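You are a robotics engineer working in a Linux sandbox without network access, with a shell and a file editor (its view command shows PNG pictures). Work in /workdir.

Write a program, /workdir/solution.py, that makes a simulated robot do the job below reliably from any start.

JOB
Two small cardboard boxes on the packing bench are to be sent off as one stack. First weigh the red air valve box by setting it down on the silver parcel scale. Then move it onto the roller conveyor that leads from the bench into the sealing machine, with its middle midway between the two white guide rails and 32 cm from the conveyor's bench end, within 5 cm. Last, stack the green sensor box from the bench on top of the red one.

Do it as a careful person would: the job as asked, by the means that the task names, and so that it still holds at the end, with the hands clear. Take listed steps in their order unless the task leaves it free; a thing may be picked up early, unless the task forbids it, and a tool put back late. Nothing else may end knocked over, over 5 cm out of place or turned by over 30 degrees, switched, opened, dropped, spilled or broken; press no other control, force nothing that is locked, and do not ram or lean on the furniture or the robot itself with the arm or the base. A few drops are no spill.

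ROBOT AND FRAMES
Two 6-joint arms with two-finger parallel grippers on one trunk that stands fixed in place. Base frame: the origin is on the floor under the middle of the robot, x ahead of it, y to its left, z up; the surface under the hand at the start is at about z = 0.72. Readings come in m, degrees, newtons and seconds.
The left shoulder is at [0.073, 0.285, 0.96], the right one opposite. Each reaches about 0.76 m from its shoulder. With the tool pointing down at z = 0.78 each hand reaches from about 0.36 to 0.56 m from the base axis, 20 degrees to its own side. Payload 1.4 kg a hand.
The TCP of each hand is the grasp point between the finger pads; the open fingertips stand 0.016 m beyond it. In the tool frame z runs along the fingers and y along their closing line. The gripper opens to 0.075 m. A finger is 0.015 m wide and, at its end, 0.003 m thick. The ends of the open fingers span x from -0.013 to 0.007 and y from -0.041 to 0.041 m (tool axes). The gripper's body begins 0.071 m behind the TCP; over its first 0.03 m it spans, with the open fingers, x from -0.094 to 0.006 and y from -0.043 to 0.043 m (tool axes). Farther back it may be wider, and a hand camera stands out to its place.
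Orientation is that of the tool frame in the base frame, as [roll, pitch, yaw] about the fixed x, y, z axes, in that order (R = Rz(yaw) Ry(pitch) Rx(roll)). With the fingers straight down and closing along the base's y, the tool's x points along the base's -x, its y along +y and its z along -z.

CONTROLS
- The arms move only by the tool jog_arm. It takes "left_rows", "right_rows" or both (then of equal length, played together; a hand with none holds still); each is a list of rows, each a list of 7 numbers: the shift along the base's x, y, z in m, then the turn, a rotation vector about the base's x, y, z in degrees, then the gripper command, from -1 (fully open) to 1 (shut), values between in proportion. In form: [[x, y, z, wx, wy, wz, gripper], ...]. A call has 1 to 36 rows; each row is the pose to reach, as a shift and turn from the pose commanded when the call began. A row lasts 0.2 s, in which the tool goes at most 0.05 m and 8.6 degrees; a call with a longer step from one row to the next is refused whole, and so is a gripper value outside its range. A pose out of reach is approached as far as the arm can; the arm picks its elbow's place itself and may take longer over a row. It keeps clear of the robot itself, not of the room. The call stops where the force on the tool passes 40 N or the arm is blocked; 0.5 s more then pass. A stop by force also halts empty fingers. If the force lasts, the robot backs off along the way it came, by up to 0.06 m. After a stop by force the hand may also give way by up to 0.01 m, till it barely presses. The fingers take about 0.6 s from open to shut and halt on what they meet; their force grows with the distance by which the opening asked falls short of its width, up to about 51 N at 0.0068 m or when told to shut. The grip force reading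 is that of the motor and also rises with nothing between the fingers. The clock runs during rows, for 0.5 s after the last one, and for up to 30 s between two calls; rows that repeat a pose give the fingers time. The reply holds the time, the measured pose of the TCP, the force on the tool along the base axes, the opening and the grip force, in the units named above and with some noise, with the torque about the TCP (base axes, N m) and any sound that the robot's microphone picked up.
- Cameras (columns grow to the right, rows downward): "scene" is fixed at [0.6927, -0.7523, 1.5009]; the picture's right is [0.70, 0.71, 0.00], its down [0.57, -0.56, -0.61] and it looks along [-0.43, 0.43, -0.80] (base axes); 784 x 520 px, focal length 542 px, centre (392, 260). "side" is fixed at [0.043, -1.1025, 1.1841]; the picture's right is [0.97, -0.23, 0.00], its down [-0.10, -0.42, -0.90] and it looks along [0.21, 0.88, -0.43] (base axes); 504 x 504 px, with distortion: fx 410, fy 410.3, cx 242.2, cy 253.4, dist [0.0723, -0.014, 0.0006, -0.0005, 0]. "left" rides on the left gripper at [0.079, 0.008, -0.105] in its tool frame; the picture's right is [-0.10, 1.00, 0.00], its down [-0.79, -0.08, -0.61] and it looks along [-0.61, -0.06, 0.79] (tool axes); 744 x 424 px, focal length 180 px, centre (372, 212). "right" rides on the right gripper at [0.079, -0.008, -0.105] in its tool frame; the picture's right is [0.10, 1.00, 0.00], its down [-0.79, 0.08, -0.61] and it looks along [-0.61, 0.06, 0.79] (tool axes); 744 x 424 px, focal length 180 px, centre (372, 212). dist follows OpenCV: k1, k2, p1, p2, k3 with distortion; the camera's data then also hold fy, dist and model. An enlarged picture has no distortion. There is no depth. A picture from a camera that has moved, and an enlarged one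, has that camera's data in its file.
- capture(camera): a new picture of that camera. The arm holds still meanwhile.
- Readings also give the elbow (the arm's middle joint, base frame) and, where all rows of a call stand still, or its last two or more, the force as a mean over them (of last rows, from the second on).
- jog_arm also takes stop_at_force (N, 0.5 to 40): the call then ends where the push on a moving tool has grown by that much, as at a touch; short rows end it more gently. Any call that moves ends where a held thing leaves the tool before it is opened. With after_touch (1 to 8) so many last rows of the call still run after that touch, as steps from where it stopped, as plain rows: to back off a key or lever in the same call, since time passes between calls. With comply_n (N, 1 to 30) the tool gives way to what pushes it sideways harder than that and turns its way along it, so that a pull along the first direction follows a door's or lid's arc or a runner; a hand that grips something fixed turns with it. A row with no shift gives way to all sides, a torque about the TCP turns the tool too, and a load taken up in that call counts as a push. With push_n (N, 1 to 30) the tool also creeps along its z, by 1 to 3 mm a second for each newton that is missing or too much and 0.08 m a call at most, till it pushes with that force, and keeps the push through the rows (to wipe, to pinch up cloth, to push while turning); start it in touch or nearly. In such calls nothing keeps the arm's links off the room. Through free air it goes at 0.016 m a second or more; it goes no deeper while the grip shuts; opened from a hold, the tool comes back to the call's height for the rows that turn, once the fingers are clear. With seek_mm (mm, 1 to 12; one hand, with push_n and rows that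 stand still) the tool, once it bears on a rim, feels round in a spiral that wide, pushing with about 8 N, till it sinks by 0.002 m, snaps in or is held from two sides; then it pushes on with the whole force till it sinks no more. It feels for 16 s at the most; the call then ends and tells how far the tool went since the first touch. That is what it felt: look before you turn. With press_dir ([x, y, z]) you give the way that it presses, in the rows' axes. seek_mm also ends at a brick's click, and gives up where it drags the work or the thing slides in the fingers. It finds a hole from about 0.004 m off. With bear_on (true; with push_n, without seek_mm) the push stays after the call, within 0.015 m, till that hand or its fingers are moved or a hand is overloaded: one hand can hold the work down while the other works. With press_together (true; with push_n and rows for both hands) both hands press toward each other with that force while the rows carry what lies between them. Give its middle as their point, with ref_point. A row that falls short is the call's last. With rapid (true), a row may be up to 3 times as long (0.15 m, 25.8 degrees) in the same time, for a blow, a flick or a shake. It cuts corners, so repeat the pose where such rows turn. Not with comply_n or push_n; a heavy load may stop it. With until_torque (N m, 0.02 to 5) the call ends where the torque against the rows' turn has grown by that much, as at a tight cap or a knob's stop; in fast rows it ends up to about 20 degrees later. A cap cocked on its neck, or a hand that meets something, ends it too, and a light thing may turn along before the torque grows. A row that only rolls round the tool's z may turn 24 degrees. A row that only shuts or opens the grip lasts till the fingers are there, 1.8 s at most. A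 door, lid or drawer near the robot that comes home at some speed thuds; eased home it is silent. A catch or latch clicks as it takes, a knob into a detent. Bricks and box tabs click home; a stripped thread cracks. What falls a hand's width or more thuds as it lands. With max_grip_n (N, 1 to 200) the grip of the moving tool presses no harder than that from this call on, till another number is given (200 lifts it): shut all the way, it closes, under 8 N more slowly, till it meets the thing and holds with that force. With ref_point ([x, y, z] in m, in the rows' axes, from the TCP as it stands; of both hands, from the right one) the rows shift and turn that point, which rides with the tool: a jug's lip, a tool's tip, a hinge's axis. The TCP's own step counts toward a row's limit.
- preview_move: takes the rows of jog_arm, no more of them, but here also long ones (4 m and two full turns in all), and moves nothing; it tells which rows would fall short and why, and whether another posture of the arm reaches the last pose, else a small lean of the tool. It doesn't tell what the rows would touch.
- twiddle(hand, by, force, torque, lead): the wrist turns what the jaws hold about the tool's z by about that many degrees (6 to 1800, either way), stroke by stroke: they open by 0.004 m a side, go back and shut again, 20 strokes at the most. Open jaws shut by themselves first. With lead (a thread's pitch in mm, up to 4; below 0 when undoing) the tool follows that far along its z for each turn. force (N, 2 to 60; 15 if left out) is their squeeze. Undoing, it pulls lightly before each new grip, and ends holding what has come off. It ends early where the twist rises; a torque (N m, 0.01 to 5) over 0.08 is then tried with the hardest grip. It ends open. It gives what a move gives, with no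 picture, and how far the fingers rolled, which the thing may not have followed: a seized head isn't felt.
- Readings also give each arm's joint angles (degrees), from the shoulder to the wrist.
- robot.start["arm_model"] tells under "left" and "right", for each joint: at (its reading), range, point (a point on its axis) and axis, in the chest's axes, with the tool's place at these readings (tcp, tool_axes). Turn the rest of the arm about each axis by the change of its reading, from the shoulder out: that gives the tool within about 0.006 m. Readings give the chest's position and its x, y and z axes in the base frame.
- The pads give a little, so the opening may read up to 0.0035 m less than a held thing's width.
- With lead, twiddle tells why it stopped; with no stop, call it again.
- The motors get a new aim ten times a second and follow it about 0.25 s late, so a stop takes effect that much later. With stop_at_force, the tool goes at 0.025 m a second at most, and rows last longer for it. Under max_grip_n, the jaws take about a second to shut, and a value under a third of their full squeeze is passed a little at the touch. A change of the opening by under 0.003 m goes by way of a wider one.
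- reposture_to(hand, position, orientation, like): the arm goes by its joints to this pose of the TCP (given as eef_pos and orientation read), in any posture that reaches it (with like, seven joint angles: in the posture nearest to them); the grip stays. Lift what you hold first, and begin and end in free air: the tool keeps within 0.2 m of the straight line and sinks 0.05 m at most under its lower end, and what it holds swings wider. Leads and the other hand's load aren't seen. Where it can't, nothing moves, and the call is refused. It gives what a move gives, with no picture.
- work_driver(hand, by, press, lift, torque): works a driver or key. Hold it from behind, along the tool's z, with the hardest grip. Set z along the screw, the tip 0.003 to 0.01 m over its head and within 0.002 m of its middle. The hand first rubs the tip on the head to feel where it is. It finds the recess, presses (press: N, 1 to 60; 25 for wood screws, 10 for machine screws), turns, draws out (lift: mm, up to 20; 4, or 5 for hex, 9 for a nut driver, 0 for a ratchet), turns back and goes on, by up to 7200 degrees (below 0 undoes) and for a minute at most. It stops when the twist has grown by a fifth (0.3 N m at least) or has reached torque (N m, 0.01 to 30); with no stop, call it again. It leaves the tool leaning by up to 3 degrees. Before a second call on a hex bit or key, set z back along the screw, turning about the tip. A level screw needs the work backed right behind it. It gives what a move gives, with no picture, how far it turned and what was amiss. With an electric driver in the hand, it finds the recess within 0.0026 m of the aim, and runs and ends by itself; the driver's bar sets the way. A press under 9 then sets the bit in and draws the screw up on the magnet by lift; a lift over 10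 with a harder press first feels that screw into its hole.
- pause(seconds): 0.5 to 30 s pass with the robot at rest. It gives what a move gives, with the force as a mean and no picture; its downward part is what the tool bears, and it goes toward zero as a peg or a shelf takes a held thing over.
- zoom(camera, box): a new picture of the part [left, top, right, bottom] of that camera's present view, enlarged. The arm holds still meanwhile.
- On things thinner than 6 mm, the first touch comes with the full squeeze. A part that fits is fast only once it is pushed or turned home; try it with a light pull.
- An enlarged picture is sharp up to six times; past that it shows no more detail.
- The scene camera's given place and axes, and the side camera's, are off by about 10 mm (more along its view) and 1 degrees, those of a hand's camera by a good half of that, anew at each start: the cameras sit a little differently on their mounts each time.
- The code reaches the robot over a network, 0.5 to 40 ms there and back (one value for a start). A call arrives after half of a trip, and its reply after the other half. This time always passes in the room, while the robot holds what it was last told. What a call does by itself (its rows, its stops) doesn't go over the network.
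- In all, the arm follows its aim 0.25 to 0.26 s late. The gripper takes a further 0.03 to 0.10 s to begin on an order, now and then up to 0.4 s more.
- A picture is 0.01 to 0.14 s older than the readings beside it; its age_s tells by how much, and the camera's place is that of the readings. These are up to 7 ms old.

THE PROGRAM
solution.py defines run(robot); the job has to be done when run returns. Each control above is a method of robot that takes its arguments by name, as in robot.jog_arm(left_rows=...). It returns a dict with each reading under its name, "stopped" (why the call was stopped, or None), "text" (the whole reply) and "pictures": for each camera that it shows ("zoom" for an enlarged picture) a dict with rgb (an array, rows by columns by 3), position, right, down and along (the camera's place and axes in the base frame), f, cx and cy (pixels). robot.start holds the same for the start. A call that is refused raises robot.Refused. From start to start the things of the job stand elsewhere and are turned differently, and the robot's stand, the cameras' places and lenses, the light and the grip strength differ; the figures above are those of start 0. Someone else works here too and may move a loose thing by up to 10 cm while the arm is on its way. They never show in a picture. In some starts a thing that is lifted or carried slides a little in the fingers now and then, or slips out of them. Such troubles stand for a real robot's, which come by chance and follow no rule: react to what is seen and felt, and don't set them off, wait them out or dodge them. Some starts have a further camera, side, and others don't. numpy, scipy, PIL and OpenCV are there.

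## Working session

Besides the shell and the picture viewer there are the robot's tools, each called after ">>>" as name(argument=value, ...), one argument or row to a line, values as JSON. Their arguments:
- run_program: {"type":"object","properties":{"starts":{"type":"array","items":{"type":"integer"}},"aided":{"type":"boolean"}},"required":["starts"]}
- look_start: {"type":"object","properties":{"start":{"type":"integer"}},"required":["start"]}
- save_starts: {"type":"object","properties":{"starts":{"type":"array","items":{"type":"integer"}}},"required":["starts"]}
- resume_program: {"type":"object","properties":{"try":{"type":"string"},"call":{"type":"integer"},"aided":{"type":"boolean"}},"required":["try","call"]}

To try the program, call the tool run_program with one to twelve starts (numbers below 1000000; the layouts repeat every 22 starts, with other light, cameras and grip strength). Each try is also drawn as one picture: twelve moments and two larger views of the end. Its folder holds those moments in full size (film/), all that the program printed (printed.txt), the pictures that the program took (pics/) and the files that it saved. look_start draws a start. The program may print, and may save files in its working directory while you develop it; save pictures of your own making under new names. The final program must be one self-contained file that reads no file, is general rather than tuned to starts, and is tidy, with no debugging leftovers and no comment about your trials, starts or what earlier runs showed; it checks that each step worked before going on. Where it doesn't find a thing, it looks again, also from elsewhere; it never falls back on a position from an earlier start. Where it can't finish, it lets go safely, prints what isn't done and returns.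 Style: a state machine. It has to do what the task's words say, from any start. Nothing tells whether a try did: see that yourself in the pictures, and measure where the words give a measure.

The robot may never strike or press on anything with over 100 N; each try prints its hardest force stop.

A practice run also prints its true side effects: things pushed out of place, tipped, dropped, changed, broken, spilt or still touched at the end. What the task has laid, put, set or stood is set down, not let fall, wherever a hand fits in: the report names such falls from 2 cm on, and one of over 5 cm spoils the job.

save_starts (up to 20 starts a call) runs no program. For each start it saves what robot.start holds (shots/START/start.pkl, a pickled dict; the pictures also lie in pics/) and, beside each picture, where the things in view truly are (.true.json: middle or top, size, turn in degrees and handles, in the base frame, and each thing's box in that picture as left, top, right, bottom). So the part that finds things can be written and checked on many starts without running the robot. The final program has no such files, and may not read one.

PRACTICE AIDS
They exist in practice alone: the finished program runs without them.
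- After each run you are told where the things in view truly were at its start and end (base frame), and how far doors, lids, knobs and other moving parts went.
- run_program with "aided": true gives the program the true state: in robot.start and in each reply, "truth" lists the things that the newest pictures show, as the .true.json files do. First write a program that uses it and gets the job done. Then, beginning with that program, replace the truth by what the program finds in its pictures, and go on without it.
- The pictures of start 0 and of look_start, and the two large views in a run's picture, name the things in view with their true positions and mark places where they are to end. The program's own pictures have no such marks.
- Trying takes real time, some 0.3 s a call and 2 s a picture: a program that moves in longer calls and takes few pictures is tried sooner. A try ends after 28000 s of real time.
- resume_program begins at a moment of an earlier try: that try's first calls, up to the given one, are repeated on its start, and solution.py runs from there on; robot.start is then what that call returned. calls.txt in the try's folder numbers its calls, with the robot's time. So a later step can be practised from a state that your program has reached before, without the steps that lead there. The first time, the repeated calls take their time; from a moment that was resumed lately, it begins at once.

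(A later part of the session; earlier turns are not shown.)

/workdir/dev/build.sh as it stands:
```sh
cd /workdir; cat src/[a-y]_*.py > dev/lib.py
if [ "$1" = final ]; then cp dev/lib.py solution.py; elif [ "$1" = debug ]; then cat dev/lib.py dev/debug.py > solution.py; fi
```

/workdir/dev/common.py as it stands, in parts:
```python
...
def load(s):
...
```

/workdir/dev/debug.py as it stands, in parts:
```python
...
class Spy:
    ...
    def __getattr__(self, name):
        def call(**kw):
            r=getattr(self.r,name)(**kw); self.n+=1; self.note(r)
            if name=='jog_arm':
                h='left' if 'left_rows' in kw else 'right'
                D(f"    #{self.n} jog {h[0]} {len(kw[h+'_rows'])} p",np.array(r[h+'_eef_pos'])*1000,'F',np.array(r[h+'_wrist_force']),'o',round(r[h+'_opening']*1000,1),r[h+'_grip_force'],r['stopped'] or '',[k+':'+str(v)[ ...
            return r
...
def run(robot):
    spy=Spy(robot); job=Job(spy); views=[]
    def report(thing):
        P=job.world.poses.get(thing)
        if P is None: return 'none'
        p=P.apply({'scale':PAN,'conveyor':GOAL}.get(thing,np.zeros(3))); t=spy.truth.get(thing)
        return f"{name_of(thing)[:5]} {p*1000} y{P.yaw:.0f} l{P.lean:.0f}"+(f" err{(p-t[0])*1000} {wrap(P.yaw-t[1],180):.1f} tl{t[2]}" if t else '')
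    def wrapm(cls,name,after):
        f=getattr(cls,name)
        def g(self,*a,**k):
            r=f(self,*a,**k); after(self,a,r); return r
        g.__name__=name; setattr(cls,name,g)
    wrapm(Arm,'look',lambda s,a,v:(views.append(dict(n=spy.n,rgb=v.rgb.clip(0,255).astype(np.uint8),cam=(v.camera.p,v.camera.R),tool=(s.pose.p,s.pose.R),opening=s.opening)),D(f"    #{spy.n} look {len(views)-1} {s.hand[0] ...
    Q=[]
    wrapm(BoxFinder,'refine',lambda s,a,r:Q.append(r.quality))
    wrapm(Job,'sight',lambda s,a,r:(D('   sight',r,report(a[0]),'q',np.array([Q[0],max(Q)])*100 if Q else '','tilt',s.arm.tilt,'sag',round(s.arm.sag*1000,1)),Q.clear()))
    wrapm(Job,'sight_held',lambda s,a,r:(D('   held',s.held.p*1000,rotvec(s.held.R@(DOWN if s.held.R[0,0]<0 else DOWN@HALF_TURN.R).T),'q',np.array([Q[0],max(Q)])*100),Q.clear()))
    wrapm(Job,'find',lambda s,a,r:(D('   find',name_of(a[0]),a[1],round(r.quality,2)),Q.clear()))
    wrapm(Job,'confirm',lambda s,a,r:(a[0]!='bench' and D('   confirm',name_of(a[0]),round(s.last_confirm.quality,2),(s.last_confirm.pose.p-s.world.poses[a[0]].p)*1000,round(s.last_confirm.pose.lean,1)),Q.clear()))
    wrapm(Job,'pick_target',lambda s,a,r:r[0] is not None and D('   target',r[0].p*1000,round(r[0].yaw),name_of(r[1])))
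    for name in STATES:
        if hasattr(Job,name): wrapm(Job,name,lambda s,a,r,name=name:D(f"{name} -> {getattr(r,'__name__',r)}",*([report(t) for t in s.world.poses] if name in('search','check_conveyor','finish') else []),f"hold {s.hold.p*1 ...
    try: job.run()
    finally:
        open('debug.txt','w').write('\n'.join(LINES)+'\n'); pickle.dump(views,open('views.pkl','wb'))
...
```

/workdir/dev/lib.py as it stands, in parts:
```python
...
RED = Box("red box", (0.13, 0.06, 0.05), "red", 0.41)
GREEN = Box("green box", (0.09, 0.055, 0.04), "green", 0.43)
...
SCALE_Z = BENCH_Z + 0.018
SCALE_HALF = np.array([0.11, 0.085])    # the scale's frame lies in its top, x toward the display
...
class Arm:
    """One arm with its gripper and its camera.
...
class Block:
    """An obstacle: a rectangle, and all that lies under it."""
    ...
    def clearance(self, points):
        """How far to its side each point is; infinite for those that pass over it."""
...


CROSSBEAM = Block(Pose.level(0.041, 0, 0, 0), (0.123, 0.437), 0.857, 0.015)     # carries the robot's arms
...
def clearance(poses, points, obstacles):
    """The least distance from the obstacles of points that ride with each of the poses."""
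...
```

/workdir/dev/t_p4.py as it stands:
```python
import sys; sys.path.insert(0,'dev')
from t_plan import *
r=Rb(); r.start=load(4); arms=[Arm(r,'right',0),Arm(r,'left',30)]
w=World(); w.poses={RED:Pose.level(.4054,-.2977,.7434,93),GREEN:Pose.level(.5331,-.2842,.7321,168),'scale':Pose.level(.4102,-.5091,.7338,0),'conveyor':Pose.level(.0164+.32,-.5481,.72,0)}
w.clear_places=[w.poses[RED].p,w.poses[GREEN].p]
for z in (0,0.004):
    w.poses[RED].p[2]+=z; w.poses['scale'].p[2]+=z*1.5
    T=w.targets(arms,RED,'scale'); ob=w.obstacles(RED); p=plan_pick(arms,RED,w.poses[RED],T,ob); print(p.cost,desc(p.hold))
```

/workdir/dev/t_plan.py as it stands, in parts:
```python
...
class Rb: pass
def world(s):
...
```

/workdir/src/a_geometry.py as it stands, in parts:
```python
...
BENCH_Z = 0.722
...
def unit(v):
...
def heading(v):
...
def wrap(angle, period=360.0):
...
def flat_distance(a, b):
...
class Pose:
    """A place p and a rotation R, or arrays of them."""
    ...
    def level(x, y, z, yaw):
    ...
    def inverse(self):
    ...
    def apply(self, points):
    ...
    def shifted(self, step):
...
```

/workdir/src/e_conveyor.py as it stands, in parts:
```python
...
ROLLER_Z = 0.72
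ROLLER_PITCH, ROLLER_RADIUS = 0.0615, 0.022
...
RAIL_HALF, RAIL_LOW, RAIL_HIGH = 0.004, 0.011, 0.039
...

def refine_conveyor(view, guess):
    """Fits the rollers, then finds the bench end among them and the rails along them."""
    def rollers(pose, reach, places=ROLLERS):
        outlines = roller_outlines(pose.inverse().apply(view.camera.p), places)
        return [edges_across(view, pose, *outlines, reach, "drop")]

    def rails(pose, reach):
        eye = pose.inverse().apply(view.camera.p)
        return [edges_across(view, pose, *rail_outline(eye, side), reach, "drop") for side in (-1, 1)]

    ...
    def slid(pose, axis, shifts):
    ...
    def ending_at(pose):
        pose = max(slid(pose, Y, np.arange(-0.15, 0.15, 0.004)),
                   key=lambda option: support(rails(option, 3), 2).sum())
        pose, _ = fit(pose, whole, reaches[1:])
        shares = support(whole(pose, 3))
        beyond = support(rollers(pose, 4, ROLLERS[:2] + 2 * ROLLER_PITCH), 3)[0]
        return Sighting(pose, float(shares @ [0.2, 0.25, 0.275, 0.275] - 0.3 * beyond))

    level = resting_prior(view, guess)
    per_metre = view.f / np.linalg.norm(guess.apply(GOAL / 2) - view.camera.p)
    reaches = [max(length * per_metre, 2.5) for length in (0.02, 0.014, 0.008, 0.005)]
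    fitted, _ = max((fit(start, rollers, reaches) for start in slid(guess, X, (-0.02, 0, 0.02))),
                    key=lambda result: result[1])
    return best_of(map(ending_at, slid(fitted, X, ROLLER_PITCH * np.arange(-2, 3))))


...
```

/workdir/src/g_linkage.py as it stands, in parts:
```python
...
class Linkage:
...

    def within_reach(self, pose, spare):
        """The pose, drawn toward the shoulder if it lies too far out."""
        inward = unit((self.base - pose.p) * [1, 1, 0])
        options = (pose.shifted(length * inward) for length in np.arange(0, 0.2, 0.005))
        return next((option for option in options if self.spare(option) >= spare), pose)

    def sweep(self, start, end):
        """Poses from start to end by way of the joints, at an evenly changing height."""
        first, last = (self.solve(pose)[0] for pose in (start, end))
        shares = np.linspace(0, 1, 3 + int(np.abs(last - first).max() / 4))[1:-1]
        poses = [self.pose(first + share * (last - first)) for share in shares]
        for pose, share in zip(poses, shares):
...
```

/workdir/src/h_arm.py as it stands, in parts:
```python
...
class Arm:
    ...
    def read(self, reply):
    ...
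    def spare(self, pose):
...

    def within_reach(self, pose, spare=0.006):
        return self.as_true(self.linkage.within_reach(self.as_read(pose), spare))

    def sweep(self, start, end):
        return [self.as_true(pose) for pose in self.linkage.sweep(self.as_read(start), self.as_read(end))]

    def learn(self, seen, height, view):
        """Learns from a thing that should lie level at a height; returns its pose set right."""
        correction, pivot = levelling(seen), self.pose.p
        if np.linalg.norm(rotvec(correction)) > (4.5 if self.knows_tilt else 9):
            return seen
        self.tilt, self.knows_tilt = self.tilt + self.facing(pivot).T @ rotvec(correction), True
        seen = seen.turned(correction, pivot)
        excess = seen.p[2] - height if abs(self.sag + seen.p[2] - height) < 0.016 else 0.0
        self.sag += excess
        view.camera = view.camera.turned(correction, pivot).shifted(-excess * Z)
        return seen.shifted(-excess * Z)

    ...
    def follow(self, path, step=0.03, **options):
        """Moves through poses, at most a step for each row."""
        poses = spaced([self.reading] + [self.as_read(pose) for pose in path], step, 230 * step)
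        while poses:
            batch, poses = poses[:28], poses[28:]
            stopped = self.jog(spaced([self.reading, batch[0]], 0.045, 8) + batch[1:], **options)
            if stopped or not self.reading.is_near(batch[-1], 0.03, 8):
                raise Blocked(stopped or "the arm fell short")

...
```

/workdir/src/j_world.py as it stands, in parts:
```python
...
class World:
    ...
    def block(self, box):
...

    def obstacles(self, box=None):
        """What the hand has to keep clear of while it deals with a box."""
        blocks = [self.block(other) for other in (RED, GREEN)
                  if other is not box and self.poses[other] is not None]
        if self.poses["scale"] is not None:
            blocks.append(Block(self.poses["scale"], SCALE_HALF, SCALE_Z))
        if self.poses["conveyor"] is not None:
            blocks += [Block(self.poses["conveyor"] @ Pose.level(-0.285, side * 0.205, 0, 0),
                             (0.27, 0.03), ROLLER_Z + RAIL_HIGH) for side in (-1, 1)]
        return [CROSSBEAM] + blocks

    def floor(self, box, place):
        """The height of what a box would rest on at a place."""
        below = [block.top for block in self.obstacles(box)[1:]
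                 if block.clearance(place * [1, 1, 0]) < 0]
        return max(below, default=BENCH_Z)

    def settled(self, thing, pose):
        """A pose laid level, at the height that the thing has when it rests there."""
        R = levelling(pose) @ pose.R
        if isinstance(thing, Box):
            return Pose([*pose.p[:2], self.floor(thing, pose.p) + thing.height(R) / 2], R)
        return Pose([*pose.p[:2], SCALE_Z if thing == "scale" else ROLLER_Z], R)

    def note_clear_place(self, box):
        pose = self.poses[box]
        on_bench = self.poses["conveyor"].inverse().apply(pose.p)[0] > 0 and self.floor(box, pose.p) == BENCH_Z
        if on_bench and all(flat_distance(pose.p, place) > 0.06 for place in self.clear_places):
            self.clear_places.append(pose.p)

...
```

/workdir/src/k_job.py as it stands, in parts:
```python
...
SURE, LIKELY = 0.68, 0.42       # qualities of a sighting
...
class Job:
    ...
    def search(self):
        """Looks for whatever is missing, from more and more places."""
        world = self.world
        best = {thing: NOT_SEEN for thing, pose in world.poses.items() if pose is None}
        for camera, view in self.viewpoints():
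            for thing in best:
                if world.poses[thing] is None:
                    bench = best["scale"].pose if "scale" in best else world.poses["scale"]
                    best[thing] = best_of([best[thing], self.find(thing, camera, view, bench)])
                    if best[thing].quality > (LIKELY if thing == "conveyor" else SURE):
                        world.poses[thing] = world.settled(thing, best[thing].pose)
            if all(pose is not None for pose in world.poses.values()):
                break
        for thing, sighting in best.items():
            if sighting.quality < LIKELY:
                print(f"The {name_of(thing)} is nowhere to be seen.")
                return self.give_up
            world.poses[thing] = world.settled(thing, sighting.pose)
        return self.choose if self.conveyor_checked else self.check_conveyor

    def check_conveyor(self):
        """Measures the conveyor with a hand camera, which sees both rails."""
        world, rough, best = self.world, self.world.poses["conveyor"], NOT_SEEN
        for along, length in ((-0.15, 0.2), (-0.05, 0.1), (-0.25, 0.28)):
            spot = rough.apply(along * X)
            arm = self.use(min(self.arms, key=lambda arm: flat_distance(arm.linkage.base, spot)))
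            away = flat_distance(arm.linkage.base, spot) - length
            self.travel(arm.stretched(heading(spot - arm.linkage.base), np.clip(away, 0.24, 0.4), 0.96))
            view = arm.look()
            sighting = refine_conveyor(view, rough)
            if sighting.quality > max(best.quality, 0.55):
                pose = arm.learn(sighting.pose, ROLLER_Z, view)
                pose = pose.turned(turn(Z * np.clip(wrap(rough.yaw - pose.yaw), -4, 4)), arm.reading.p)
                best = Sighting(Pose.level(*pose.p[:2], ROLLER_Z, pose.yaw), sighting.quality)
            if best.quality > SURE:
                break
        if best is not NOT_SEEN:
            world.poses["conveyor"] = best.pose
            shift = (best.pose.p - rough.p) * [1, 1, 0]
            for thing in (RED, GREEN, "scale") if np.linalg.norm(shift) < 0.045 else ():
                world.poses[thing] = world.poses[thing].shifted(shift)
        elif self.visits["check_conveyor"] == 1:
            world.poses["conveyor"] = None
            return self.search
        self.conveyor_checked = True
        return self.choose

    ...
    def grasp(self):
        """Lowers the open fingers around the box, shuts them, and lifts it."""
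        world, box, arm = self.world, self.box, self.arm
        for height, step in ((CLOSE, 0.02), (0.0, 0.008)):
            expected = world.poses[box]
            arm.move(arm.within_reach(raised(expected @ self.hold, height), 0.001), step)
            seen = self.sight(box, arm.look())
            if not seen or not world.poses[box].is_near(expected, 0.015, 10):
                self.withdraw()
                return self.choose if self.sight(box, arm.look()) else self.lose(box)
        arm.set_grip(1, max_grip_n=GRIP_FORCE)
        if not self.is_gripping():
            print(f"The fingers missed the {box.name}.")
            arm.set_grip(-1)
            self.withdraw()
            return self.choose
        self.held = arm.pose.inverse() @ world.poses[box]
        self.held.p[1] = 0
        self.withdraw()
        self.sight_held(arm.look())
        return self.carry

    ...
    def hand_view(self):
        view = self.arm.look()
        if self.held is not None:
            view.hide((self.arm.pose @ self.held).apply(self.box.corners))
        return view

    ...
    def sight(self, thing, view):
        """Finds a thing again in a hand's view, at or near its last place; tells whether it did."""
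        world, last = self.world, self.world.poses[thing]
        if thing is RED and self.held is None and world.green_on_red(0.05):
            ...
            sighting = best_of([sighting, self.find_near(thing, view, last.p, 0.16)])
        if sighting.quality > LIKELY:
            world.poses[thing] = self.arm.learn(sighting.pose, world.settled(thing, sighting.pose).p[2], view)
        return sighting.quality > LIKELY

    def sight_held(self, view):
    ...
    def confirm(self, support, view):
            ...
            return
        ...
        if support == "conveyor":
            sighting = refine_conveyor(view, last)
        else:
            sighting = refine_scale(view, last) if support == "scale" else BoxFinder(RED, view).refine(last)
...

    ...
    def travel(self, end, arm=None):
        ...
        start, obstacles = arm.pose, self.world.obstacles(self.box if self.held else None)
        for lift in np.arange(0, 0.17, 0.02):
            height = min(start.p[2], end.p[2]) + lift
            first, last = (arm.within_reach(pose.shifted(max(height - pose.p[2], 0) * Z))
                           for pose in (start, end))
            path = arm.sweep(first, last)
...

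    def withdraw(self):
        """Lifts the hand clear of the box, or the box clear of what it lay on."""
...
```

```bash
cd /workdir; cat runs/008_start4/debug.txt | cut -c1-220 | sed 's/\["right joints allow[^]]*\]"\]//'
```

```text
   find red box scene 0.68
   find green box scene 0.88
   find scale scene 0.99
   find conveyor scene 0.74
search -> check_conveyor red b [ 422.1 -288.5  747. ] y93 l0 err[5.1 0.5 0. ] 0.3 tl0 green [ 549.8 -275.   742. ] y168 l0 err[1.8 3.  0. ] -0.1 tl0 scale [ 426.9 -499.9  740. ] y0 l0 err[3.9 0.1 0. ] 0.2 tl0 conve [  33
    #3 jog l 13 p [250.8 412.5 986.3] F [5.5 2.1 2. ] o 75.1 0.0  ["left joints allow a turn about the tool's z of:[120.0, -120.0]"]
    #4 jog r 8 p [ 182.4 -502.1  959.6] F [-2.   5.1 -1.9] o 75.1 0.1  
    #5 look 0 r fq0.88
check_conveyor -> choose red b [ 405.3 -298.2  747. ] y93 l0 err[-11.7  -9.2   0. ] 0.3 tl0 green [ 533.  -284.6  742. ] y168 l0 err[-15.   -6.6   0. ] -0.1 tl0 scale [ 410.2 -509.5  740. ] y0 l0 err[-12.8  -9.5   0. ] 0
choose -> approach 
    #6 jog r 9 p [ 407.6 -302.   845.2] F [-0.1 -0.1  2.5] o 75.1 0.1  
    #7 look 1 r fq0.99
   sight True red b [ 417.3 -289.7  747. ] y96 l0 err[ 0.3 -0.7  0. ] 2.6 tl0 q [81.2 81.2] tilt [1.6 1.5 0. ] sag -0.2
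approach -> grasp hold [0. 0. 0.] [180.   0.   0.]
    #8 jog r 3 p [ 416.1 -290.4  790.3] F [-5.4 -1.   1.2] o 75.1 0.2  
    #9 jog r 1 p [ 417.4 -289.9  791.7] F [-4.3  0.1  1.6] o 75.1 0.0  
    #10 look 2 r fq0.99
   sight True red b [ 416.8 -288.2  747. ] y96 l0 err[-0.2  0.8  0. ] 2.8 tl0 q [83.6 83.6] tilt [1.6 0.6 0. ] sag -0.7
    #11 jog r 6 p [ 420.8 -291.5  751.5] F [-2.4 -0.1  2.5] o 75.1 0.0  
    #12 jog r 1 p [ 417.2 -289.3  746.1] F [-1.2 -0.9  1.7] o 75.1 0.0  
    #13 look 3 r fq0.99
   sight True red b [ 415.  -288.2  747. ] y96 l0 err[-2.   0.8  0. ] 2.8 tl0 q [68.7 68.7] tilt [1.7 0.4 0. ] sag -0.8
    #14 jog r 3 p [ 415.7 -289.   744.3] F [-2.5 -0.2  1.4] o 60.3 26.8  ['left_mean force:[1.8, 0.32, 0.19]', 'right_mean force:[-1.84, -0.33, 1.66]', "right joints allow a turn about the tool's z of:[30.0, -210.0]"]
    #15 jog r 5 p [ 407.5 -288.2  800.1] F [ 4.7 -0.8 -5.8] o 60.3 26.6  
    #16 look 4 r fq0.99
   held [-0.4 -0.7 -1.5] [-0.6 -0.2  0.3] q [72.2 72.2]
grasp -> carry 
   target [ 410.2 -509.5  765. ] 90 scale
    #17 jog r 9 p [ 524.4 -493.   843.6] F [-13.2   7.1  -4. ] o 60.3 27.0  
    #18 look 5 r fq0.99
   held [-0.4 -0.7 -1.5] [-0.5 -0.3  0.3] q [66.2 66.8]
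   sight True scale [ 412.4 -516.6  740. ] y1 l0 err[-10.6 -16.6   0. ] 1.4 tl0 q  tilt [1.5 0.9 0. ] sag 4.7
carry -> set_down 
   target [ 412.4 -516.6  765. ] 120 scale
    #19 jog r 5 p [ 410.2 -516.7  809.6] F [10.5 -6.  -4.9] o 60.3 26.9  
    #20 look 6 r fq0.99
   held [-0.5 -0.8 -2. ] [-0.5 -0.6  0.4] q [82.9 82.9]
   confirm scale 0.67 [ -4.5  -4.2 -11.6] 3.0
   target [ 412.4 -516.6  765. ] 120 scale
    #21 jog r 3 p [ 416.4 -518.3  791.3] F [ 5.  -3.5 -2.3] o 59.2 17.2  
    #22 jog r 1 p [ 411.8 -515.   781.5] F [-0.2 -0.9 -1.9] o 59.8 28.6  
    #23 jog r 5 p [ 412.  -514.3  768.9] F [-3.6  1.7  1.6] o 59.8 28.5  
    #24 jog r 3 p [ 412.2 -513.8  768.9] F [-4.8  1.9  0.5] o 74.9 0.0  ['left_mean force:[1.79, 0.25, 0.31]', 'right_mean force:[-4.4, 2.22, 0.93]', "right joints allow a turn about the tool's z of:[90.0, -150.0]"]
    #25 jog r 7 p [ 412.1 -512.6  852.1] F [ 2.2 -2.8 -1.9] o 74.9 0.0  
set_down -> check_placing 
    #27 look 7 r fq0.99
   sight True red b [ 411.1 -512.7  765. ] y121 l0 err[-2.9 -6.7  0. ] 2.7 tl0 q [79.9 79.9] tilt [1.2 2.9 0. ] sag -0.3
check_placing -> choose 
choose -> approach 
    #28 jog r 1 p [ 414.4 -514.2  864.2] F [ 5.6 -4.4  0.4] o 74.9 0.2  
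    #29 look 8 r fq0.99
   sight True red b [ 411.  -514.1  765. ] y120 l0 err[-3.  -8.1  0. ] 2.4 tl0 q [77.8 77.8] tilt [1.3 3.3 0. ] sag 0.7
approach -> grasp hold [0. 0. 0.] [180.   0.   0.]
    #30 jog r 3 p [ 416.2 -517.2  820.5] F [ 3.4 -1.2  1.6] o 74.9 0.1  
    #31 jog r 1 p [ 409.7 -513.1  808.8] F [ 2.2 -1.1  1. ] o 74.9 0.1  
    #32 jog r 1 p [ 408.5 -512.6  809.2] F [-1.1  2.1 -0.5] o 74.9 0.2  
    #33 look 9 r fq0.99
   sight True red b [ 410.9 -514.6  765. ] y120 l0 err[-3.1 -8.6  0. ] 2.5 tl0 q [88.5 88.5] tilt [2.7 3.6 0. ] sag -1.2
    #34 jog r 6 p [ 413.  -516.9  765.1] F [-1.8  0.4  0.8] o 74.9 0.0  
    #35 jog r 1 p [ 408.5 -514.9  759.5] F [ 2.2 -2.9  0.3] o 74.9 0.0  
    #36 jog r 1 p [ 409.8 -513.3  760.6] F [ 6.9 -4.3 -2.8] o 74.9 0.1  
    #37 look 10 r fq0.99
   sight True red b [ 413. -514.  765.] y121 l0 err[-1. -8.  0.] 2.6 tl0 q [85.1 85.1] tilt [2.8 3.2 0. ] sag 0.1
    #38 jog r 3 p [ 410.  -512.9  760.5] F [ 2.  -1.1  0.3] o 59.8 28.4  ['left_mean force:[1.36, 0.37, 0.2]', 'right_mean force:[0.85, -1.04, -0.2]', "right joints allow a turn about the tool's z of:[90.0, -150.0]"]
    #39 jog r 5 p [ 406.5 -510.7  817.3] F [ 0.9 -0.8 -5.8] o 59.8 28.2  
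    #40 look 11 r fq0.99
   held [-2.7 -0.4 -5.7] [ 1.1  0.2 -0.1] q [85.5 85.5]
grasp -> carry 
   target [  22.6 -548.5  745. ] 0 conveyor
carry -> set_down 
   target [  22.6 -548.5  745. ] 0 conveyor
    #41 jog r 18 p [  30.9 -547.8  795.8] F [ 0.4 -4.3 -3.2] o 59.8 28.4  
    #42 look 12 r fq0.99
   held [-2.3 -0.1 -5.3] [ 0.4  0.8 -0.2] q [93.7 93.7]
   confirm conveyor 0.45 [-132.5  -72.5    1. ] 1.7
   target [  22.6 -548.5  745. ] 0 conveyor
    #43 jog r 4 p [  23.5 -552.6  756.6] F [ 0.8  1.4 -0.1] o 59.8 28.3  
    #44 jog r 1 p [  24.6 -547.7  754.3] F [0.3 2.2 0. ] o 59.8 28.4  
    #45 jog r 5 p [  24.  -548.5  743.8] F [1.3 2.4 4.4] o 59.8 28.3  
    #46 jog r 3 p [  25.  -550.6  741.3] F [0.8 1.6 1.8] o 74.9 0.0  ['left_mean force:[1.27, 0.32, 0.14]', 'right_mean force:[1.12, 1.43, 2.25]', "right joints allow a turn about the tool's z of:[40.0, -210.0]"]
    #47 jog r 7 p [  26.  -548.   831.2] F [-0.3  0.1 -2.9] o 74.9 0.0  
set_down -> check_placing 
    #49 look 13 r fq0.99
   sight True red b [  24.5 -546.3  747. ] y0 l0 err[-20.5 -11.3   2. ] 2.2 tl0 q [67.5 67.5] tilt [2.6 3.1 0. ] sag 4.3
check_placing -> choose 
choose -> approach 
    #50 jog r 3 p [  25.8 -548.4  831.4] F [-0.5 -0.4 -1.9] o 74.9 0.0  ['left_mean force:[1.12, 0.34, 0.27]', 'right_mean force:[0.49, -0.23, -1.79]', "right joints allow a turn about the tool's z of:[40.0, -210.0]"]
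    #51 jog r 7 p [  25.9 -548.4  926.7] F [ 0.6 -1.  -2.2] o 74.9 0.1  
recover -> choose 
choose -> approach 
    #52 jog r 3 p [  25.8 -548.6  926.8] F [-0.4 -0.3 -2.5] o 74.9 0.1  ['left_mean force:[1.12, 0.37, 0.08]', 'right_mean force:[0.36, -0.6, -2.07]', "right joints allow a turn about the tool's z of:[40.0, -210.0]"]
    #53 jog r 7 p [  27.1 -548.9 1022.2] F [ 1.5  1.8 -2.5] o 74.9 0.1  
recover -> choose 
choose -> approach 
    #54 jog r 3 p [  27.  -549.1 1022.3] F [ 1.3  1.3 -1.9] o 74.9 0.2  ['left_mean force:[1.29, 0.37, 0.18]', 'right_mean force:[1.24, 1.84, -2.14]', "right joints allow a turn about the tool's z of:[40.0, -210.0]"]
    #55 jog r 7 p [  27.  -550.2 1049.6] F [ 1.2  2.8 -2.3] o 74.9 0.1  ['right hand out of reach, approached as far as the arm can:row 3 (row 3: joint 4 at its end (1 is at the shoulder); short by 0.015 m and 0.0 degree
    #56 jog r 3 p [  27.  -550.2 1049.6] F [ 1.5  1.6 -3.6] o 74.9 0.0  ['left_mean force:[0.93, 0.57, 0.06]', 'right_mean force:[1.46, 2.66, -2.89]', "right joints allow a turn about the tool's z of:[40.0, -70.0]"]
    #57 jog r 7 p [  26.9 -550.5 1050.9] F [ 1.9  2.3 -2.7] o 74.9 0.0  ['right hand out of reach, approached as far as the arm can:row 1 (row 1: joint 4 at its end (1 is at the shoulder); short by 0.012 m and 0.0 degree
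    #58 jog r 3 p [  26.8 -550.5 1050.9] F [ 1.3  2.  -3.1] o 74.9 0.0  ['left_mean force:[1.08, 0.43, 0.24]', 'right_mean force:[1.49, 2.04, -2.5]', "right joints allow a turn about the tool's z of:[40.0, -60.0]"]
    #59 jog r 7 p [  27.1 -550.8 1051. ] F [ 0.7 -0.4 -1.8] o 74.9 0.0  ['right hand out of reach, approached as far as the arm can:row 1 (row 1: joint 4 at its end (1 is at the shoulder); short by 0.013 m and 0.0 degree
    #60 jog r 3 p [  27.1 -550.8 1051. ] F [ 1.7  0.1 -1. ] o 74.9 0.1  ['left_mean force:[0.91, 0.55, 0.02]', 'right_mean force:[0.82, 0.08, -0.82]', "right joints allow a turn about the tool's z of:[40.0, -60.0]"]
    #61 jog r 7 p [  26.9 -550.8 1051.1] F [ 0.8  0.5 -1.3] o 74.9 0.0  ['right hand out of reach, approached as far as the arm can:row 1 (row 1: joint 4 at its end (1 is at the shoulder); short by 0.013 m and 0.0 degree
    #62 jog r 3 p [  26.8 -550.8 1051.1] F [ 0.8 -0.2 -1.6] o 74.9 0.1  ['left_mean force:[1.16, 0.0, 0.0]', 'right_mean force:[1.38, 0.3, -1.31]', "right joints allow a turn about the tool's z of:[40.0, -60.0]"]
    #63 jog r 7 p [  26.8 -550.7 1051.6] F [ 1.7  0.4 -1.1] o 74.9 0.1  ['right hand out of reach, approached as far as the arm can:row 1 (row 1: joint 4 at its end (1 is at the shoulder); short by 0.013 m and 0.0 degree
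    #64 jog r 3 p [  26.7 -550.8 1051.6] F [ 0.8  0.6 -2.3] o 74.9 0.0  ['left_mean force:[1.09, 0.28, 0.03]', 'right_mean force:[1.4, 1.13, -1.96]', "right joints allow a turn about the tool's z of:[40.0, -60.0]"]
    #65 jog r 7 p [  26.6 -550.9 1051.8] F [ 1.6  0.9 -2. ] o 74.9 0.0  ['right hand out of reach, approached as far as the arm can:row 1 (row 1: joint 4 at its end (1 is at the shoulder); short by 0.013 m and 0.0 degree
recover -> give_up 
give_up -> None 
```

View /workdir/runs/008_start4/film.png

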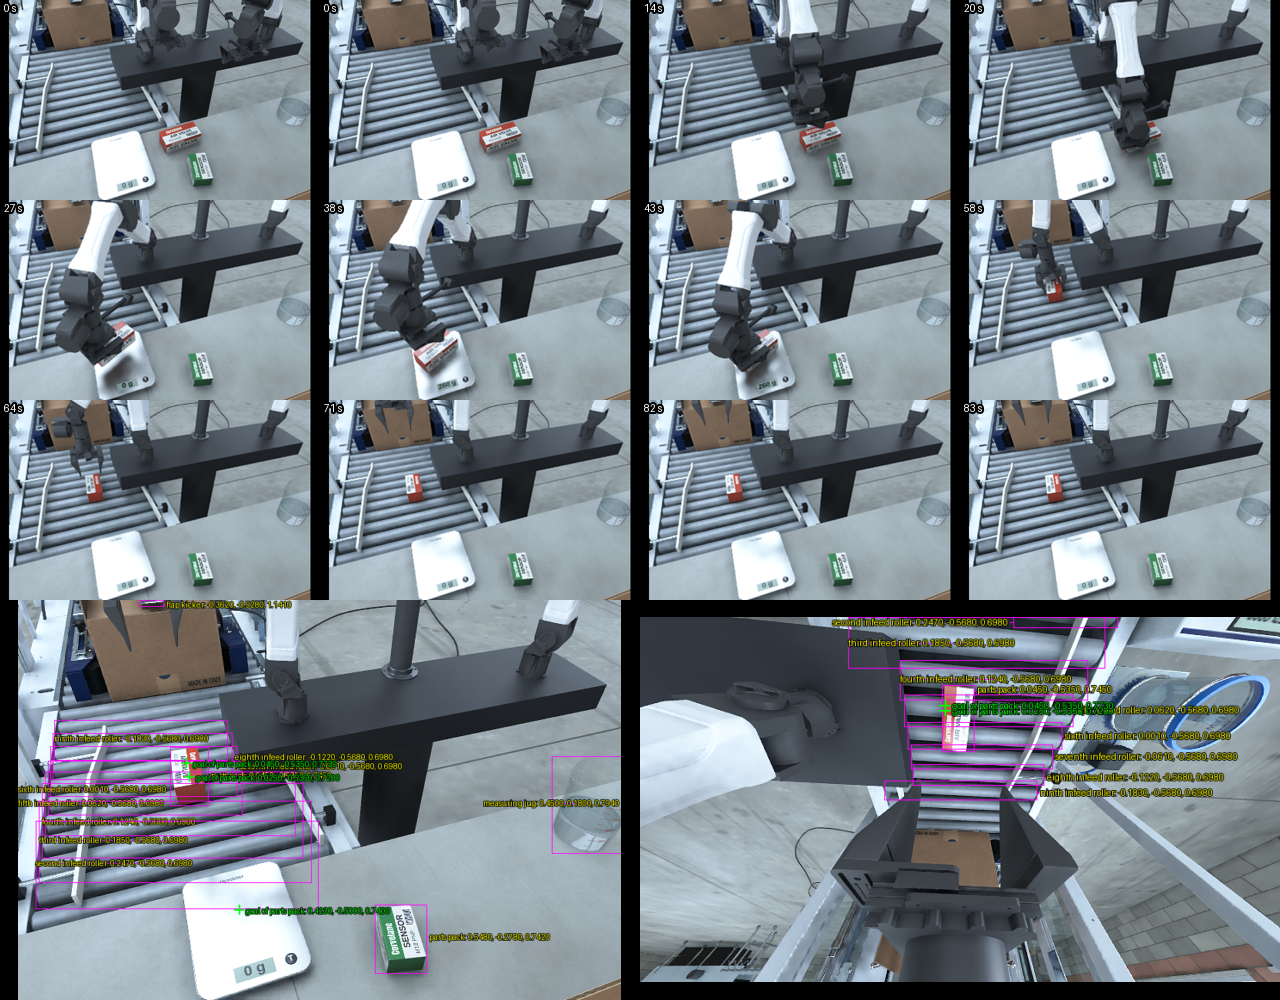

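```bash
cd /workdir; cat > dev/t_far.py <<'E'
import sys; sys.path.insert(0,'dev')
from t_plan import *
for s in range(22):
    r=Rb(); r.start=load(s); arms=[Arm(r,'right',0),Arm(r,'left',30)]; w=world(s); o=[]
    for box in (RED,GREEN):
        P=w.poses[box]; a=min(arms,key=lambda a:flat_distance(a.linkage.base,P.p)); c=w.poses['conveyor'].inverse()@P
        o.append(f"{a.hand[0]} d{flat_distance(a.linkage.base,P.p):.3f} az{heading(P.p-a.linkage.base):.0f} rel{wrap(P.yaw-heading(P.p-a.linkage.base),180):.0f} conv({c.p[0]:.2f},{c.p[1]:.2f})")
    print(s,round(w.poses['conveyor'].yaw),' | '.join(o))
E
python dev/t_far.py; python dev/t_plan.py 1.5 2
```

```text
0 0 r d0.332 az2 rel14 conv(0.05,0.25) | r d0.557 az-6 rel86 conv(0.27,0.18)
1 0 r d0.398 az10 rel-2 conv(0.11,0.36) | r d0.536 az-7 rel-63 conv(0.25,0.22)
2 0 r d0.507 az6 rel-77 conv(0.17,0.29) | r d0.669 az6 rel50 conv(0.33,0.30)
3 45 l d0.413 az-22 rel-17 conv(0.07,0.28) | l d0.477 az6 rel27 conv(0.28,0.35)
4 0 r d0.357 az2 rel-89 conv(0.07,0.25) | r d0.489 az3 rel-16 conv(0.20,0.26)
5 90 l d0.332 az-14 rel-2 conv(0.03,0.15) | l d0.269 az19 rel64 conv(0.19,0.22)
6 0 r d0.460 az1 rel-13 conv(0.12,0.25) | r d0.569 az22 rel51 conv(0.19,0.45)
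7 0 r d0.454 az21 rel-31 conv(0.14,0.40) | r d0.379 az7 rel10 conv(0.09,0.28)
8 0 r d0.390 az-12 rel36 conv(0.05,0.16) | r d0.540 az6 rel10 conv(0.20,0.29)
9 0 r d0.459 az5 rel70 conv(0.07,0.27) | r d0.639 az13 rel67 conv(0.24,0.38)
10 0 r d0.419 az5 rel-70 conv(0.03,0.27) | r d0.603 az5 rel9 conv(0.22,0.29)
11 0 r d0.331 az14 rel84 conv(0.04,0.32) | r d0.483 az5 rel30 conv(0.20,0.28)
12 0 r d0.429 az7 rel-73 conv(0.04,0.34) | r d0.639 az13 rel-85 conv(0.24,0.43)
13 45 l d0.408 az-18 rel-11 conv(0.10,0.29) | l d0.507 az-6 rel53 conv(0.23,0.26)
14 0 r d0.362 az12 rel77 conv(0.02,0.36) | r d0.589 az11 rel83 conv(0.24,0.40)
15 0 r d0.377 az8 rel-58 conv(0.04,0.29) | r d0.595 az-1 rel80 conv(0.26,0.22)
16 45 l d0.396 az-19 rel-26 conv(0.08,0.30) | l d0.448 az-9 rel83 conv(0.17,0.30)
17 0 r d0.454 az15 rel90 conv(0.05,0.30) | r d0.559 az9 rel14 conv(0.17,0.27)
18 0 r d0.415 az12 rel-24 conv(0.12,0.32) | r d0.536 az24 rel-57 conv(0.21,0.45)
19 0 r d0.387 az-18 rel45 conv(0.08,0.27) | r d0.510 az-1 rel-53 conv(0.22,0.38)
20 90 l d0.279 az-5 rel16 conv(0.08,0.20) | l d0.251 az18 rel-19 conv(0.18,0.24)
21 0 r d0.426 az20 rel46 conv(0.07,0.43) | r d0.621 az9 rel-37 conv(0.28,0.39)
0 r 0.2 pit-0 rol0 off0 | r 0.0 pit-0 rol0 off0 y0 yaw0 | r 1.2 pit0 rol10 off0 1.1
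1 r 0.2 pit-0 rol0 off-0 | r 0.0 pit-0 rol0 off-0 y0 yaw0 | r 0.5 pit-10 rol0 off0 1.8
2 r 0.5 pit-10 rol0 off0 | r 0.1 pit-10 rol0 off0 y0 yaw0 | r 5.3 pit50 rol-10 off-18 STOP[ 0.564 -0.245] | r 0.2 pit10 rol0 off0 1.7
3 l 1.3 pit40 rol0 off0 | r 1.1 pit50 rol0 off0 y0 yaw0 | l 2.6 pit10 rol0 off-0 STOP[0.444 0.148] | r 0.7 pit30 rol0 off0 1.7
4 r 0.3 pit-0 rol0 off0 | r 0.0 pit-0 rol0 off0 y0 yaw0 | r 0.4 pit10 rol0 off-0 1.4
5 l 1.3 pit-0 rol0 off20 | l 1.4 pit50 rol0 off-0 y0 yaw10 | l 1.2 pit50 rol0 off-0 0.9
6 r 0.3 pit-0 rol0 off0 | r 0.0 pit-0 rol0 off0 y0 yaw0 | r 0.8 pit30 rol0 off0 1.2
7 r 0.2 pit-0 rol0 off0 | r 0.0 pit-0 rol0 off0 y0 yaw0 | r 0.3 pit-0 rol0 off0 1.8
8 r 0.2 pit-0 rol0 off0 | r 0.0 pit-0 rol0 off0 y0 yaw0 | r 0.5 pit20 rol0 off0 0.9
9 r 0.4 pit-0 rol0 off0 | r 0.1 pit-0 rol0 off0 y0 yaw0 | NONE 1.0
10 r 0.4 pit-10 rol0 off0 | r 0.2 pit-10 rol0 off0 y0 yaw0 | r 0.7 pit40 rol0 off-0 0.8
11 r 0.3 pit-0 rol0 off0 | r 0.0 pit-0 rol0 off0 y0 yaw0 | r 0.4 pit10 rol0 off0 1.0
12 r 0.5 pit-10 rol0 off0 | r 0.1 pit-10 rol0 off0 y0 yaw0 | NONE 0.7
13 l 2.9 pit50 rol0 off0 | l 3.5 pit50 rol0 off0 STOP[0.448 0.175] | r 0.7 pit40 rol0 off0 y0 yaw0 | l 2.8 pit10 rol0 off-0 STOP[0.448 0.15 ] | r 0.7 pit30 rol0 off0 2.3
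14 r 0.2 pit-0 rol0 off0 | r 0.0 pit-0 rol0 off0 y0 yaw0 | NONE 0.8
15 r 0.4 pit-0 rol0 off0 | r 0.1 pit-0 rol0 off0 y0 yaw0 | NONE 0.9
16 l 3.2 pit40 rol0 off-26 | r 1.2 pit50 rol0 off0 y0 yaw0 | l 2.7 pit-0 rol0 off0 STOP[0.433 0.168] | r 0.7 pit40 rol0 off0 1.7
17 r 1.0 pit-0 rol0 off-0 | r 1.5 pit-20 rol0 off-0 y-10 yaw-30 | r 2.9 pit30 rol0 off0 STOP[ 0.498 -0.182] | r 0.5 pit-20 rol0 off0 1.2
18 r 0.2 pit-0 rol0 off0 | r 0.0 pit-0 rol0 off0 y0 yaw0 | r 0.6 pit20 rol0 off0 1.7
19 r 0.8 pit30 rol0 off0 | r 0.4 pit30 rol0 off0 y0 yaw0 | r 0.4 pit10 rol0 off0 1.4
20 l 0.7 pit-0 rol0 off-0 | l 1.4 pit50 rol0 off0 y0 yaw10 | l 2.9 pit-0 rol0 off0 STOP[0.313 0.275] | r 0.7 pit40 rol0 off0 1.7
21 r 0.2 pit-0 rol0 off0 | r 0.0 pit-0 rol0 off0 y0 yaw0 | r 1.2 pit40 rol0 off0 1.1
```

```bash
cd /workdir; python - <<'E'
p='src/g_linkage.py'; s=open(p).read()
a=s.index("    def within_reach"); b=s.index("    def sweep")
s=s[:a]+'''    def within_reach(self, pose, spare):
        """The pose, drawn toward the shoulder if it lies too far out, and down if too high."""
        inward = np.outer(np.arange(0, 0.2, 0.005), unit((self.base - pose.p) * [1, 1, 0]))
        for drop in np.arange(0, max(pose.p[2] - 0.85, 0.001), 0.01):
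            options = Pose(pose.p + inward - drop * Z, np.tile(pose.R, (len(inward), 1, 1)))
            feasible = self.spare(options) >= spare
            if feasible.any():
                return options[feasible.argmax()]
        return pose

'''+s[b:]
open(p,'w').write(s)

p='src/h_arm.py'; s=open(p).read()
s=s.replace("step, 230 * step)","step, 200 * step)")
s=s.replace('''    def learn(self, seen, height, view):
        """Learns from a thing that should lie level at a height; returns its pose set right."""''','''    def learn(self, seen, view, height=None):
        """Learns from a thing that should lie level, at a height; returns its pose set right."""''')
s=s.replace('''        excess = seen.p[2] - height if abs(self.sag + seen.p[2] - height) < 0.016 else 0.0
''','''        excess = 0.0 if height is None else seen.p[2] - height
        excess *= abs(self.sag + excess) < 0.014
''')
open(p,'w').write(s)

p='src/e_conveyor.py'; s=open(p).read()
s=s.replace('''def refine_conveyor(view, guess):
    """Fits the rollers, then finds the bench end among them and the rails along them."""''','''def refine_conveyor(view, guess, roughly=True):
    """Fits the rollers, then finds the rails along them and, for a rough guess, the bench end."""''')
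s=s.replace('''        pose = max(slid(pose, Y, np.arange(-0.15, 0.15, 0.004)),''','''        pose = max(slid(pose, Y, np.arange(-0.15, 0.15, 0.004) / (1 if roughly else 5)),''')
s=s.replace("slid(fitted, X, ROLLER_PITCH * np.arange(-2, 3))))","slid(fitted, X, ROLLER_PITCH * np.arange(-2, 3) if roughly else [0])))")
open(p,'w').write(s)

p='src/j_world.py'; s=open(p).read()
a=s.index("    def floor("); b=s.index("    def settled")
s=s[:a]+'''    def is_over_bench(self, place):
        conveyor = self.poses["conveyor"]
        return conveyor is None or conveyor.inverse().apply(place)[0] > 0

    def floor(self, box, place):
        """The height of what a box would rest on at a place."""
        below = [block.top for block in self.supports(box) if block.clearance(place * [1, 1, 0]) < 0]
        return max(below, default=BENCH_Z if self.is_over_bench(place) else ROLLER_Z)

'''+s[b:]
a=s.index("    def obstacles("); b=s.index("    def is_over_bench")
s=s[:a]+'''    def supports(self, box):
        """The things that a box can lie on."""
        blocks = [self.block(RED)] if box is not RED and self.poses[RED] is not None else []
        if self.poses["scale"] is not None:
            blocks.append(Block(self.poses["scale"], SCALE_HALF, SCALE_Z))
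        return blocks

    def obstacles(self, box=None):
        """What the hand has to keep clear of while it deals with a box."""
        blocks = [CROSSBEAM] + self.supports(box)
        if box is not GREEN and self.poses[GREEN] is not None:
            blocks.append(self.block(GREEN))
        if self.poses["conveyor"] is not None:
            blocks += [Block(self.poses["conveyor"] @ Pose.level(-0.285, side * 0.205, 0, 0),
                             (0.27, 0.03), ROLLER_Z + RAIL_HIGH) for side in (-1, 1)]
        return blocks

'''+s[b:]
s=s.replace('''        on_bench = self.poses["conveyor"].inverse().apply(pose.p)[0] > 0 and self.floor(box, pose.p) == BENCH_Z
        if on_bench and all(flat_distance(pose.p, place) > 0.06 for place in self.clear_places):
''','''        is_new = all(flat_distance(pose.p, place) > 0.06 for place in self.clear_places)
        if is_new and self.floor(box, pose.p) == BENCH_Z:
''')
open(p,'w').write(s)

p='src/k_job.py'; s=open(p).read()
s=s.replace("pose = arm.learn(sighting.pose, ROLLER_Z, view)","pose = arm.learn(sighting.pose, view)")
s=s.replace('''        if sighting.quality > LIKELY:
            world.poses[thing] = self.arm.learn(sighting.pose, world.settled(thing, sighting.pose).p[2], view)
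        return sighting.quality > LIKELY
''','''        if sighting.quality <= LIKELY:
            return False
        if thing == "scale":
            world.poses[thing] = world.settled(thing, self.arm.learn(sighting.pose, view))
        else:
            world.poses[thing] = self.arm.learn(sighting.pose, view, world.settled(thing, sighting.pose).p[2])
        return True
''')
s=s.replace("sighting = refine_conveyor(view, last)\n        else","sighting = refine_conveyor(view, last, roughly=False)\n        else")
s=s.replace('''        for lift in np.arange(0, 0.17, 0.02):
            height = min(start.p[2], end.p[2]) + lift
            first, last = (arm.within_reach(pose.shifted(max(height - pose.p[2], 0) * Z))
                           for pose in (start, end))''','''        for lift in np.arange(0, 0.15, 0.02):
            height = max(start.p[2], end.p[2]) + lift
            first, last = (arm.within_reach(pose.shifted((height - pose.p[2]) * Z))
                           for pose in (start, end))''')
s=s.replace('''        self.withdraw()
        if any(pose is None''','''        if self.arm.pose.p[2] < 0.83:
            self.withdraw()
        if any(pose is None''')
s=s.replace("        return self.choose if self.conveyor_checked else self.check_conveyor","        if self.held is not None:\n            return self.carry\n        return self.choose if self.conveyor_checked else self.check_conveyor")
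open(p,'w').write(s)

p='dev/debug.py'; s=open(p).read()
s=s.replace("""[k+':'+str(v)[:150] for k,v in r.items() if k not in self.start and k!='truth'] or '')""","""[k[:30]+':'+str(v)[:80] for k,v in r.items() if k not in self.start and k!='truth' and 'mean force' not in k and 'allow a turn' not in k] or '')""")
s=s.replace("""round(s.last_confirm.pose.lean,1)),Q.clear()))""","""round(s.last_confirm.pose.lean,1),round(wrap(s.last_confirm.pose.yaw-s.world.poses[a[0]].yaw),1)),Q.clear()))""")
open(p,'w').write(s)
E
sh dev/build.sh debug; python -c "import solution"; python dev/t_p4.py
```

```text
22.291525539343223 pit-0 rol0 off0
0.30402553934322274 pit-0 rol0 off0
```

>>> run_program(
  starts=[7,11],
  aided=true,
)

```text
start 7: the program ran to its end; ended at 107 s after 83 calls; force stops 0; side effects: none; picture: runs/009_start7/film.png
truly, at the start (base frame, m): parts pack middle [0.483, -0.136, 0.747], turned -10.0 degrees; parcel scale pan top [0.462, -0.451, 0.74], turned 90.0 degrees; infeed conveyor top [0.025, -0.537, 0.72], turned 90.0 degrees; parts pack middle [0.437, -0.256, 0.742], turned 17.0 degrees; measuring jug middle [0.45, 0.18, 0.794], turned 70.0 degrees; spray bottle trigger middle [0.596, 0.557, 0.947], turned to -0.0 degrees (shut 0.0, open 20.0); pen pot middle [0.43, 0.59, 0.771], turned 90.0 degrees; parcel scale middle [0.48, -0.451, 0.731], turned 90.0 degrees; first infeed roller middle [0.308, -0.568, 0.698], turned to 0.0 degrees (shut 0.0, open 360.0); second infeed roller middle [0.247, -0.568, 0.698], turned to 0.0 degrees (shut 0.0, open 360.0); third infeed roller middle [0.185, -0.568, 0.698], turned to 0.0 degrees (shut 0.0, open 360.0); dispatch card middle [0.635, 0.35, 0.723], turned 86.0 degrees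; spray bottle middle [0.63, 0.57, 0.857], turned 20.0 degrees; fourth infeed roller middle [0.124, -0.568, 0.698], turned to 0.0 degrees (shut 0.0, open 360.0); parcel scale tare button middle [0.566, -0.396, 0.741], slid to -0.0 (shut 0.0, open 0.002); fifth infeed roller middle [0.062, -0.568, 0.698], turned to 0.0 degrees (shut 0.0, open 360.0)
truly, at the end (base frame, m): parts pack middle [0.038, -0.531, 0.745], turned 180.0 degrees; parcel scale pan top [0.462, -0.451, 0.74], turned 90.0 degrees; infeed conveyor top [0.025, -0.537, 0.72], turned 90.0 degrees; parts pack middle [0.04, -0.528, 0.79], turned 1.0 degrees; pen pot middle [0.43, 0.59, 0.771], turned 90.0 degrees; parcel scale middle [0.48, -0.451, 0.731], turned 90.0 degrees; measuring jug middle [0.45, 0.18, 0.794], turned 70.0 degrees; spray bottle trigger middle [0.596, 0.557, 0.947], turned to -0.0 degrees (shut 0.0, open 20.0); parcel scale tare button middle [0.566, -0.396, 0.741], slid to -0.0 (shut 0.0, open 0.002); first infeed roller middle [0.308, -0.568, 0.698], turned to 0.0 degrees (shut 0.0, open 360.0); second infeed roller middle [0.247, -0.568, 0.698], turned to 0.0 degrees (shut 0.0, open 360.0); third infeed roller middle [0.185, -0.568, 0.698], turned to 0.0 degrees (shut 0.0, open 360.0); fourth infeed roller middle [0.124, -0.568, 0.698], turned to 0.0 degrees (shut 0.0, open 360.0); spray bottle middle [0.63, 0.57, 0.857], turned 20.0 degrees
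truly, parts that move: spray bottle trigger turns from 0 (shut) to 20 (open) degrees: -0 at the start, -0 to -0 on the way, -0 at the end; first infeed roller turns from 0 (shut) to 360 (open) degrees: 0 at the start, 0 to 0 on the way, 0 at the end; second infeed roller turns from 0 (shut) to 360 (open) degrees: 0 at the start, 0 to 0 on the way, 0 at the end; third infeed roller turns from 0 (shut) to 360 (open) degrees: 0 at the start, 0 to 0 on the way, 0 at the end; fourth infeed roller turns from 0 (shut) to 360 (open) degrees: 0 at the start, 0 to 0 on the way, 0 at the end; parcel scale tare button slides from 0 (shut) to 2 (open) mm: -0 at the start, -0 to -0 on the way, -0 at the end; fifth infeed roller turns from 0 (shut) to 360 (open) degrees: 0 at the start, 0 to 0 on the way, -0 at the end; sixth infeed roller turns from 0 (shut) to 360 (open) degrees: 0 at the start, 0 to 0 on the way, -0 at the end
The red box is weighed.
Done: the red box is weighed and lies on the conveyor, with the green box on top.

start 11: the program ran to its end; ended at 138 s after 116 calls; force stops 0; side effects: none; picture: runs/009_start11/film.png
truly, at the start (base frame, m): parts pack middle [0.381, -0.22, 0.747], turned 98.0 degrees; parcel scale pan top [0.426, -0.5, 0.74], turned 90.0 degrees; infeed conveyor top [0.025, -0.537, 0.72], turned 90.0 degrees; parts pack middle [0.542, -0.262, 0.742], turned 35.0 degrees; measuring jug middle [0.45, 0.18, 0.794], turned 70.0 degrees; parcel scale middle [0.444, -0.5, 0.731], turned 90.0 degrees; parcel scale tare button middle [0.53, -0.445, 0.741], slid to -0.0 (shut 0.0, open 0.002); first infeed roller middle [0.308, -0.568, 0.698], turned to 0.0 degrees (shut 0.0, open 360.0); second infeed roller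 middle [0.247, -0.568, 0.698], turned to 0.0 degrees (shut 0.0, open 360.0); third infeed roller middle [0.185, -0.568, 0.698], turned to 0.0 degrees (shut 0.0, open 360.0); fourth infeed roller middle [0.124, -0.568, 0.698], turned to 0.0 degrees (shut 0.0, open 360.0); fifth infeed roller middle [0.062, -0.568, 0.698], turned to 0.0 degrees (shut 0.0, open 360.0); sixth infeed roller middle [0.001, -0.568, 0.698], turned to 0.0 degrees (shut 0.0, open 360.0)
truly, at the end (base frame, m): parts pack middle [0.039, -0.534, 0.745], turned -1.0 degrees; parcel scale pan top [0.426, -0.5, 0.74], turned 90.0 degrees; infeed conveyor top [0.025, -0.537, 0.72], turned 90.0 degrees; parts pack middle [0.035, -0.536, 0.79], turned 0.0 degrees; pen pot middle [0.43, 0.59, 0.771], turned 90.0 degrees; measuring jug middle [0.45, 0.18, 0.794], turned 70.0 degrees; parcel scale middle [0.444, -0.5, 0.731], turned 90.0 degrees; spray bottle trigger middle [0.596, 0.557, 0.947], turned to -0.0 degrees (shut 0.0, open 20.0); parcel scale tare button middle [0.53, -0.445, 0.741], slid to -0.0 (shut 0.0, open 0.002); second infeed roller middle [0.247, -0.568, 0.698], turned to 0.0 degrees (shut 0.0, open 360.0); first infeed roller middle [0.308, -0.568, 0.698], turned to 0.0 degrees (shut 0.0, open 360.0); third infeed roller middle [0.185, -0.568, 0.698], turned to 0.0 degrees (shut 0.0, open 360.0); fourth infeed roller middle [0.124, -0.568, 0.698], turned to 0.0 degrees (shut 0.0, open 360.0)
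truly, parts that move: parcel scale tare button slides from 0 (shut) to 2 (open) mm: -0 at the start, -0 to -0 on the way, -0 at the end; first infeed roller turns from 0 (shut) to 360 (open) degrees: 0 at the start, 0 to 0 on the way, 0 at the end; second infeed roller turns from 0 (shut) to 360 (open) degrees: 0 at the start, 0 to 0 on the way, 0 at the end; third infeed roller turns from 0 (shut) to 360 (open) degrees: 0 at the start, 0 to 0 on the way, 0 at the end; fourth infeed roller turns from 0 (shut) to 360 (open) degrees: 0 at the start, 0 to 0 on the way, 0 at the end; fifth infeed roller turns from 0 (shut) to 360 (open) degrees: 0 at the start, 0 to 0 on the way, 0 at the end; sixth infeed roller turns from 0 (shut) to 360 (open) degrees: 0 at the start, 0 to 0 on the way, 0 at the end; spray bottle trigger turns from 0 (shut) to 20 (open) degrees: -0 at the start, -0 to -0 on the way, -0 at the end
grasp: stopped in row 5 (right hand): the held thing left the tool; the commanded pose is now the measured one
The red box has left the hand.
The red box is weighed.
grasp: stopped in row 5 (right hand): the held thing left the tool; the commanded pose is now the measured one
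The green box has left the hand.
Done: the red box is weighed and lies on the conveyor, with the green box on top.
```

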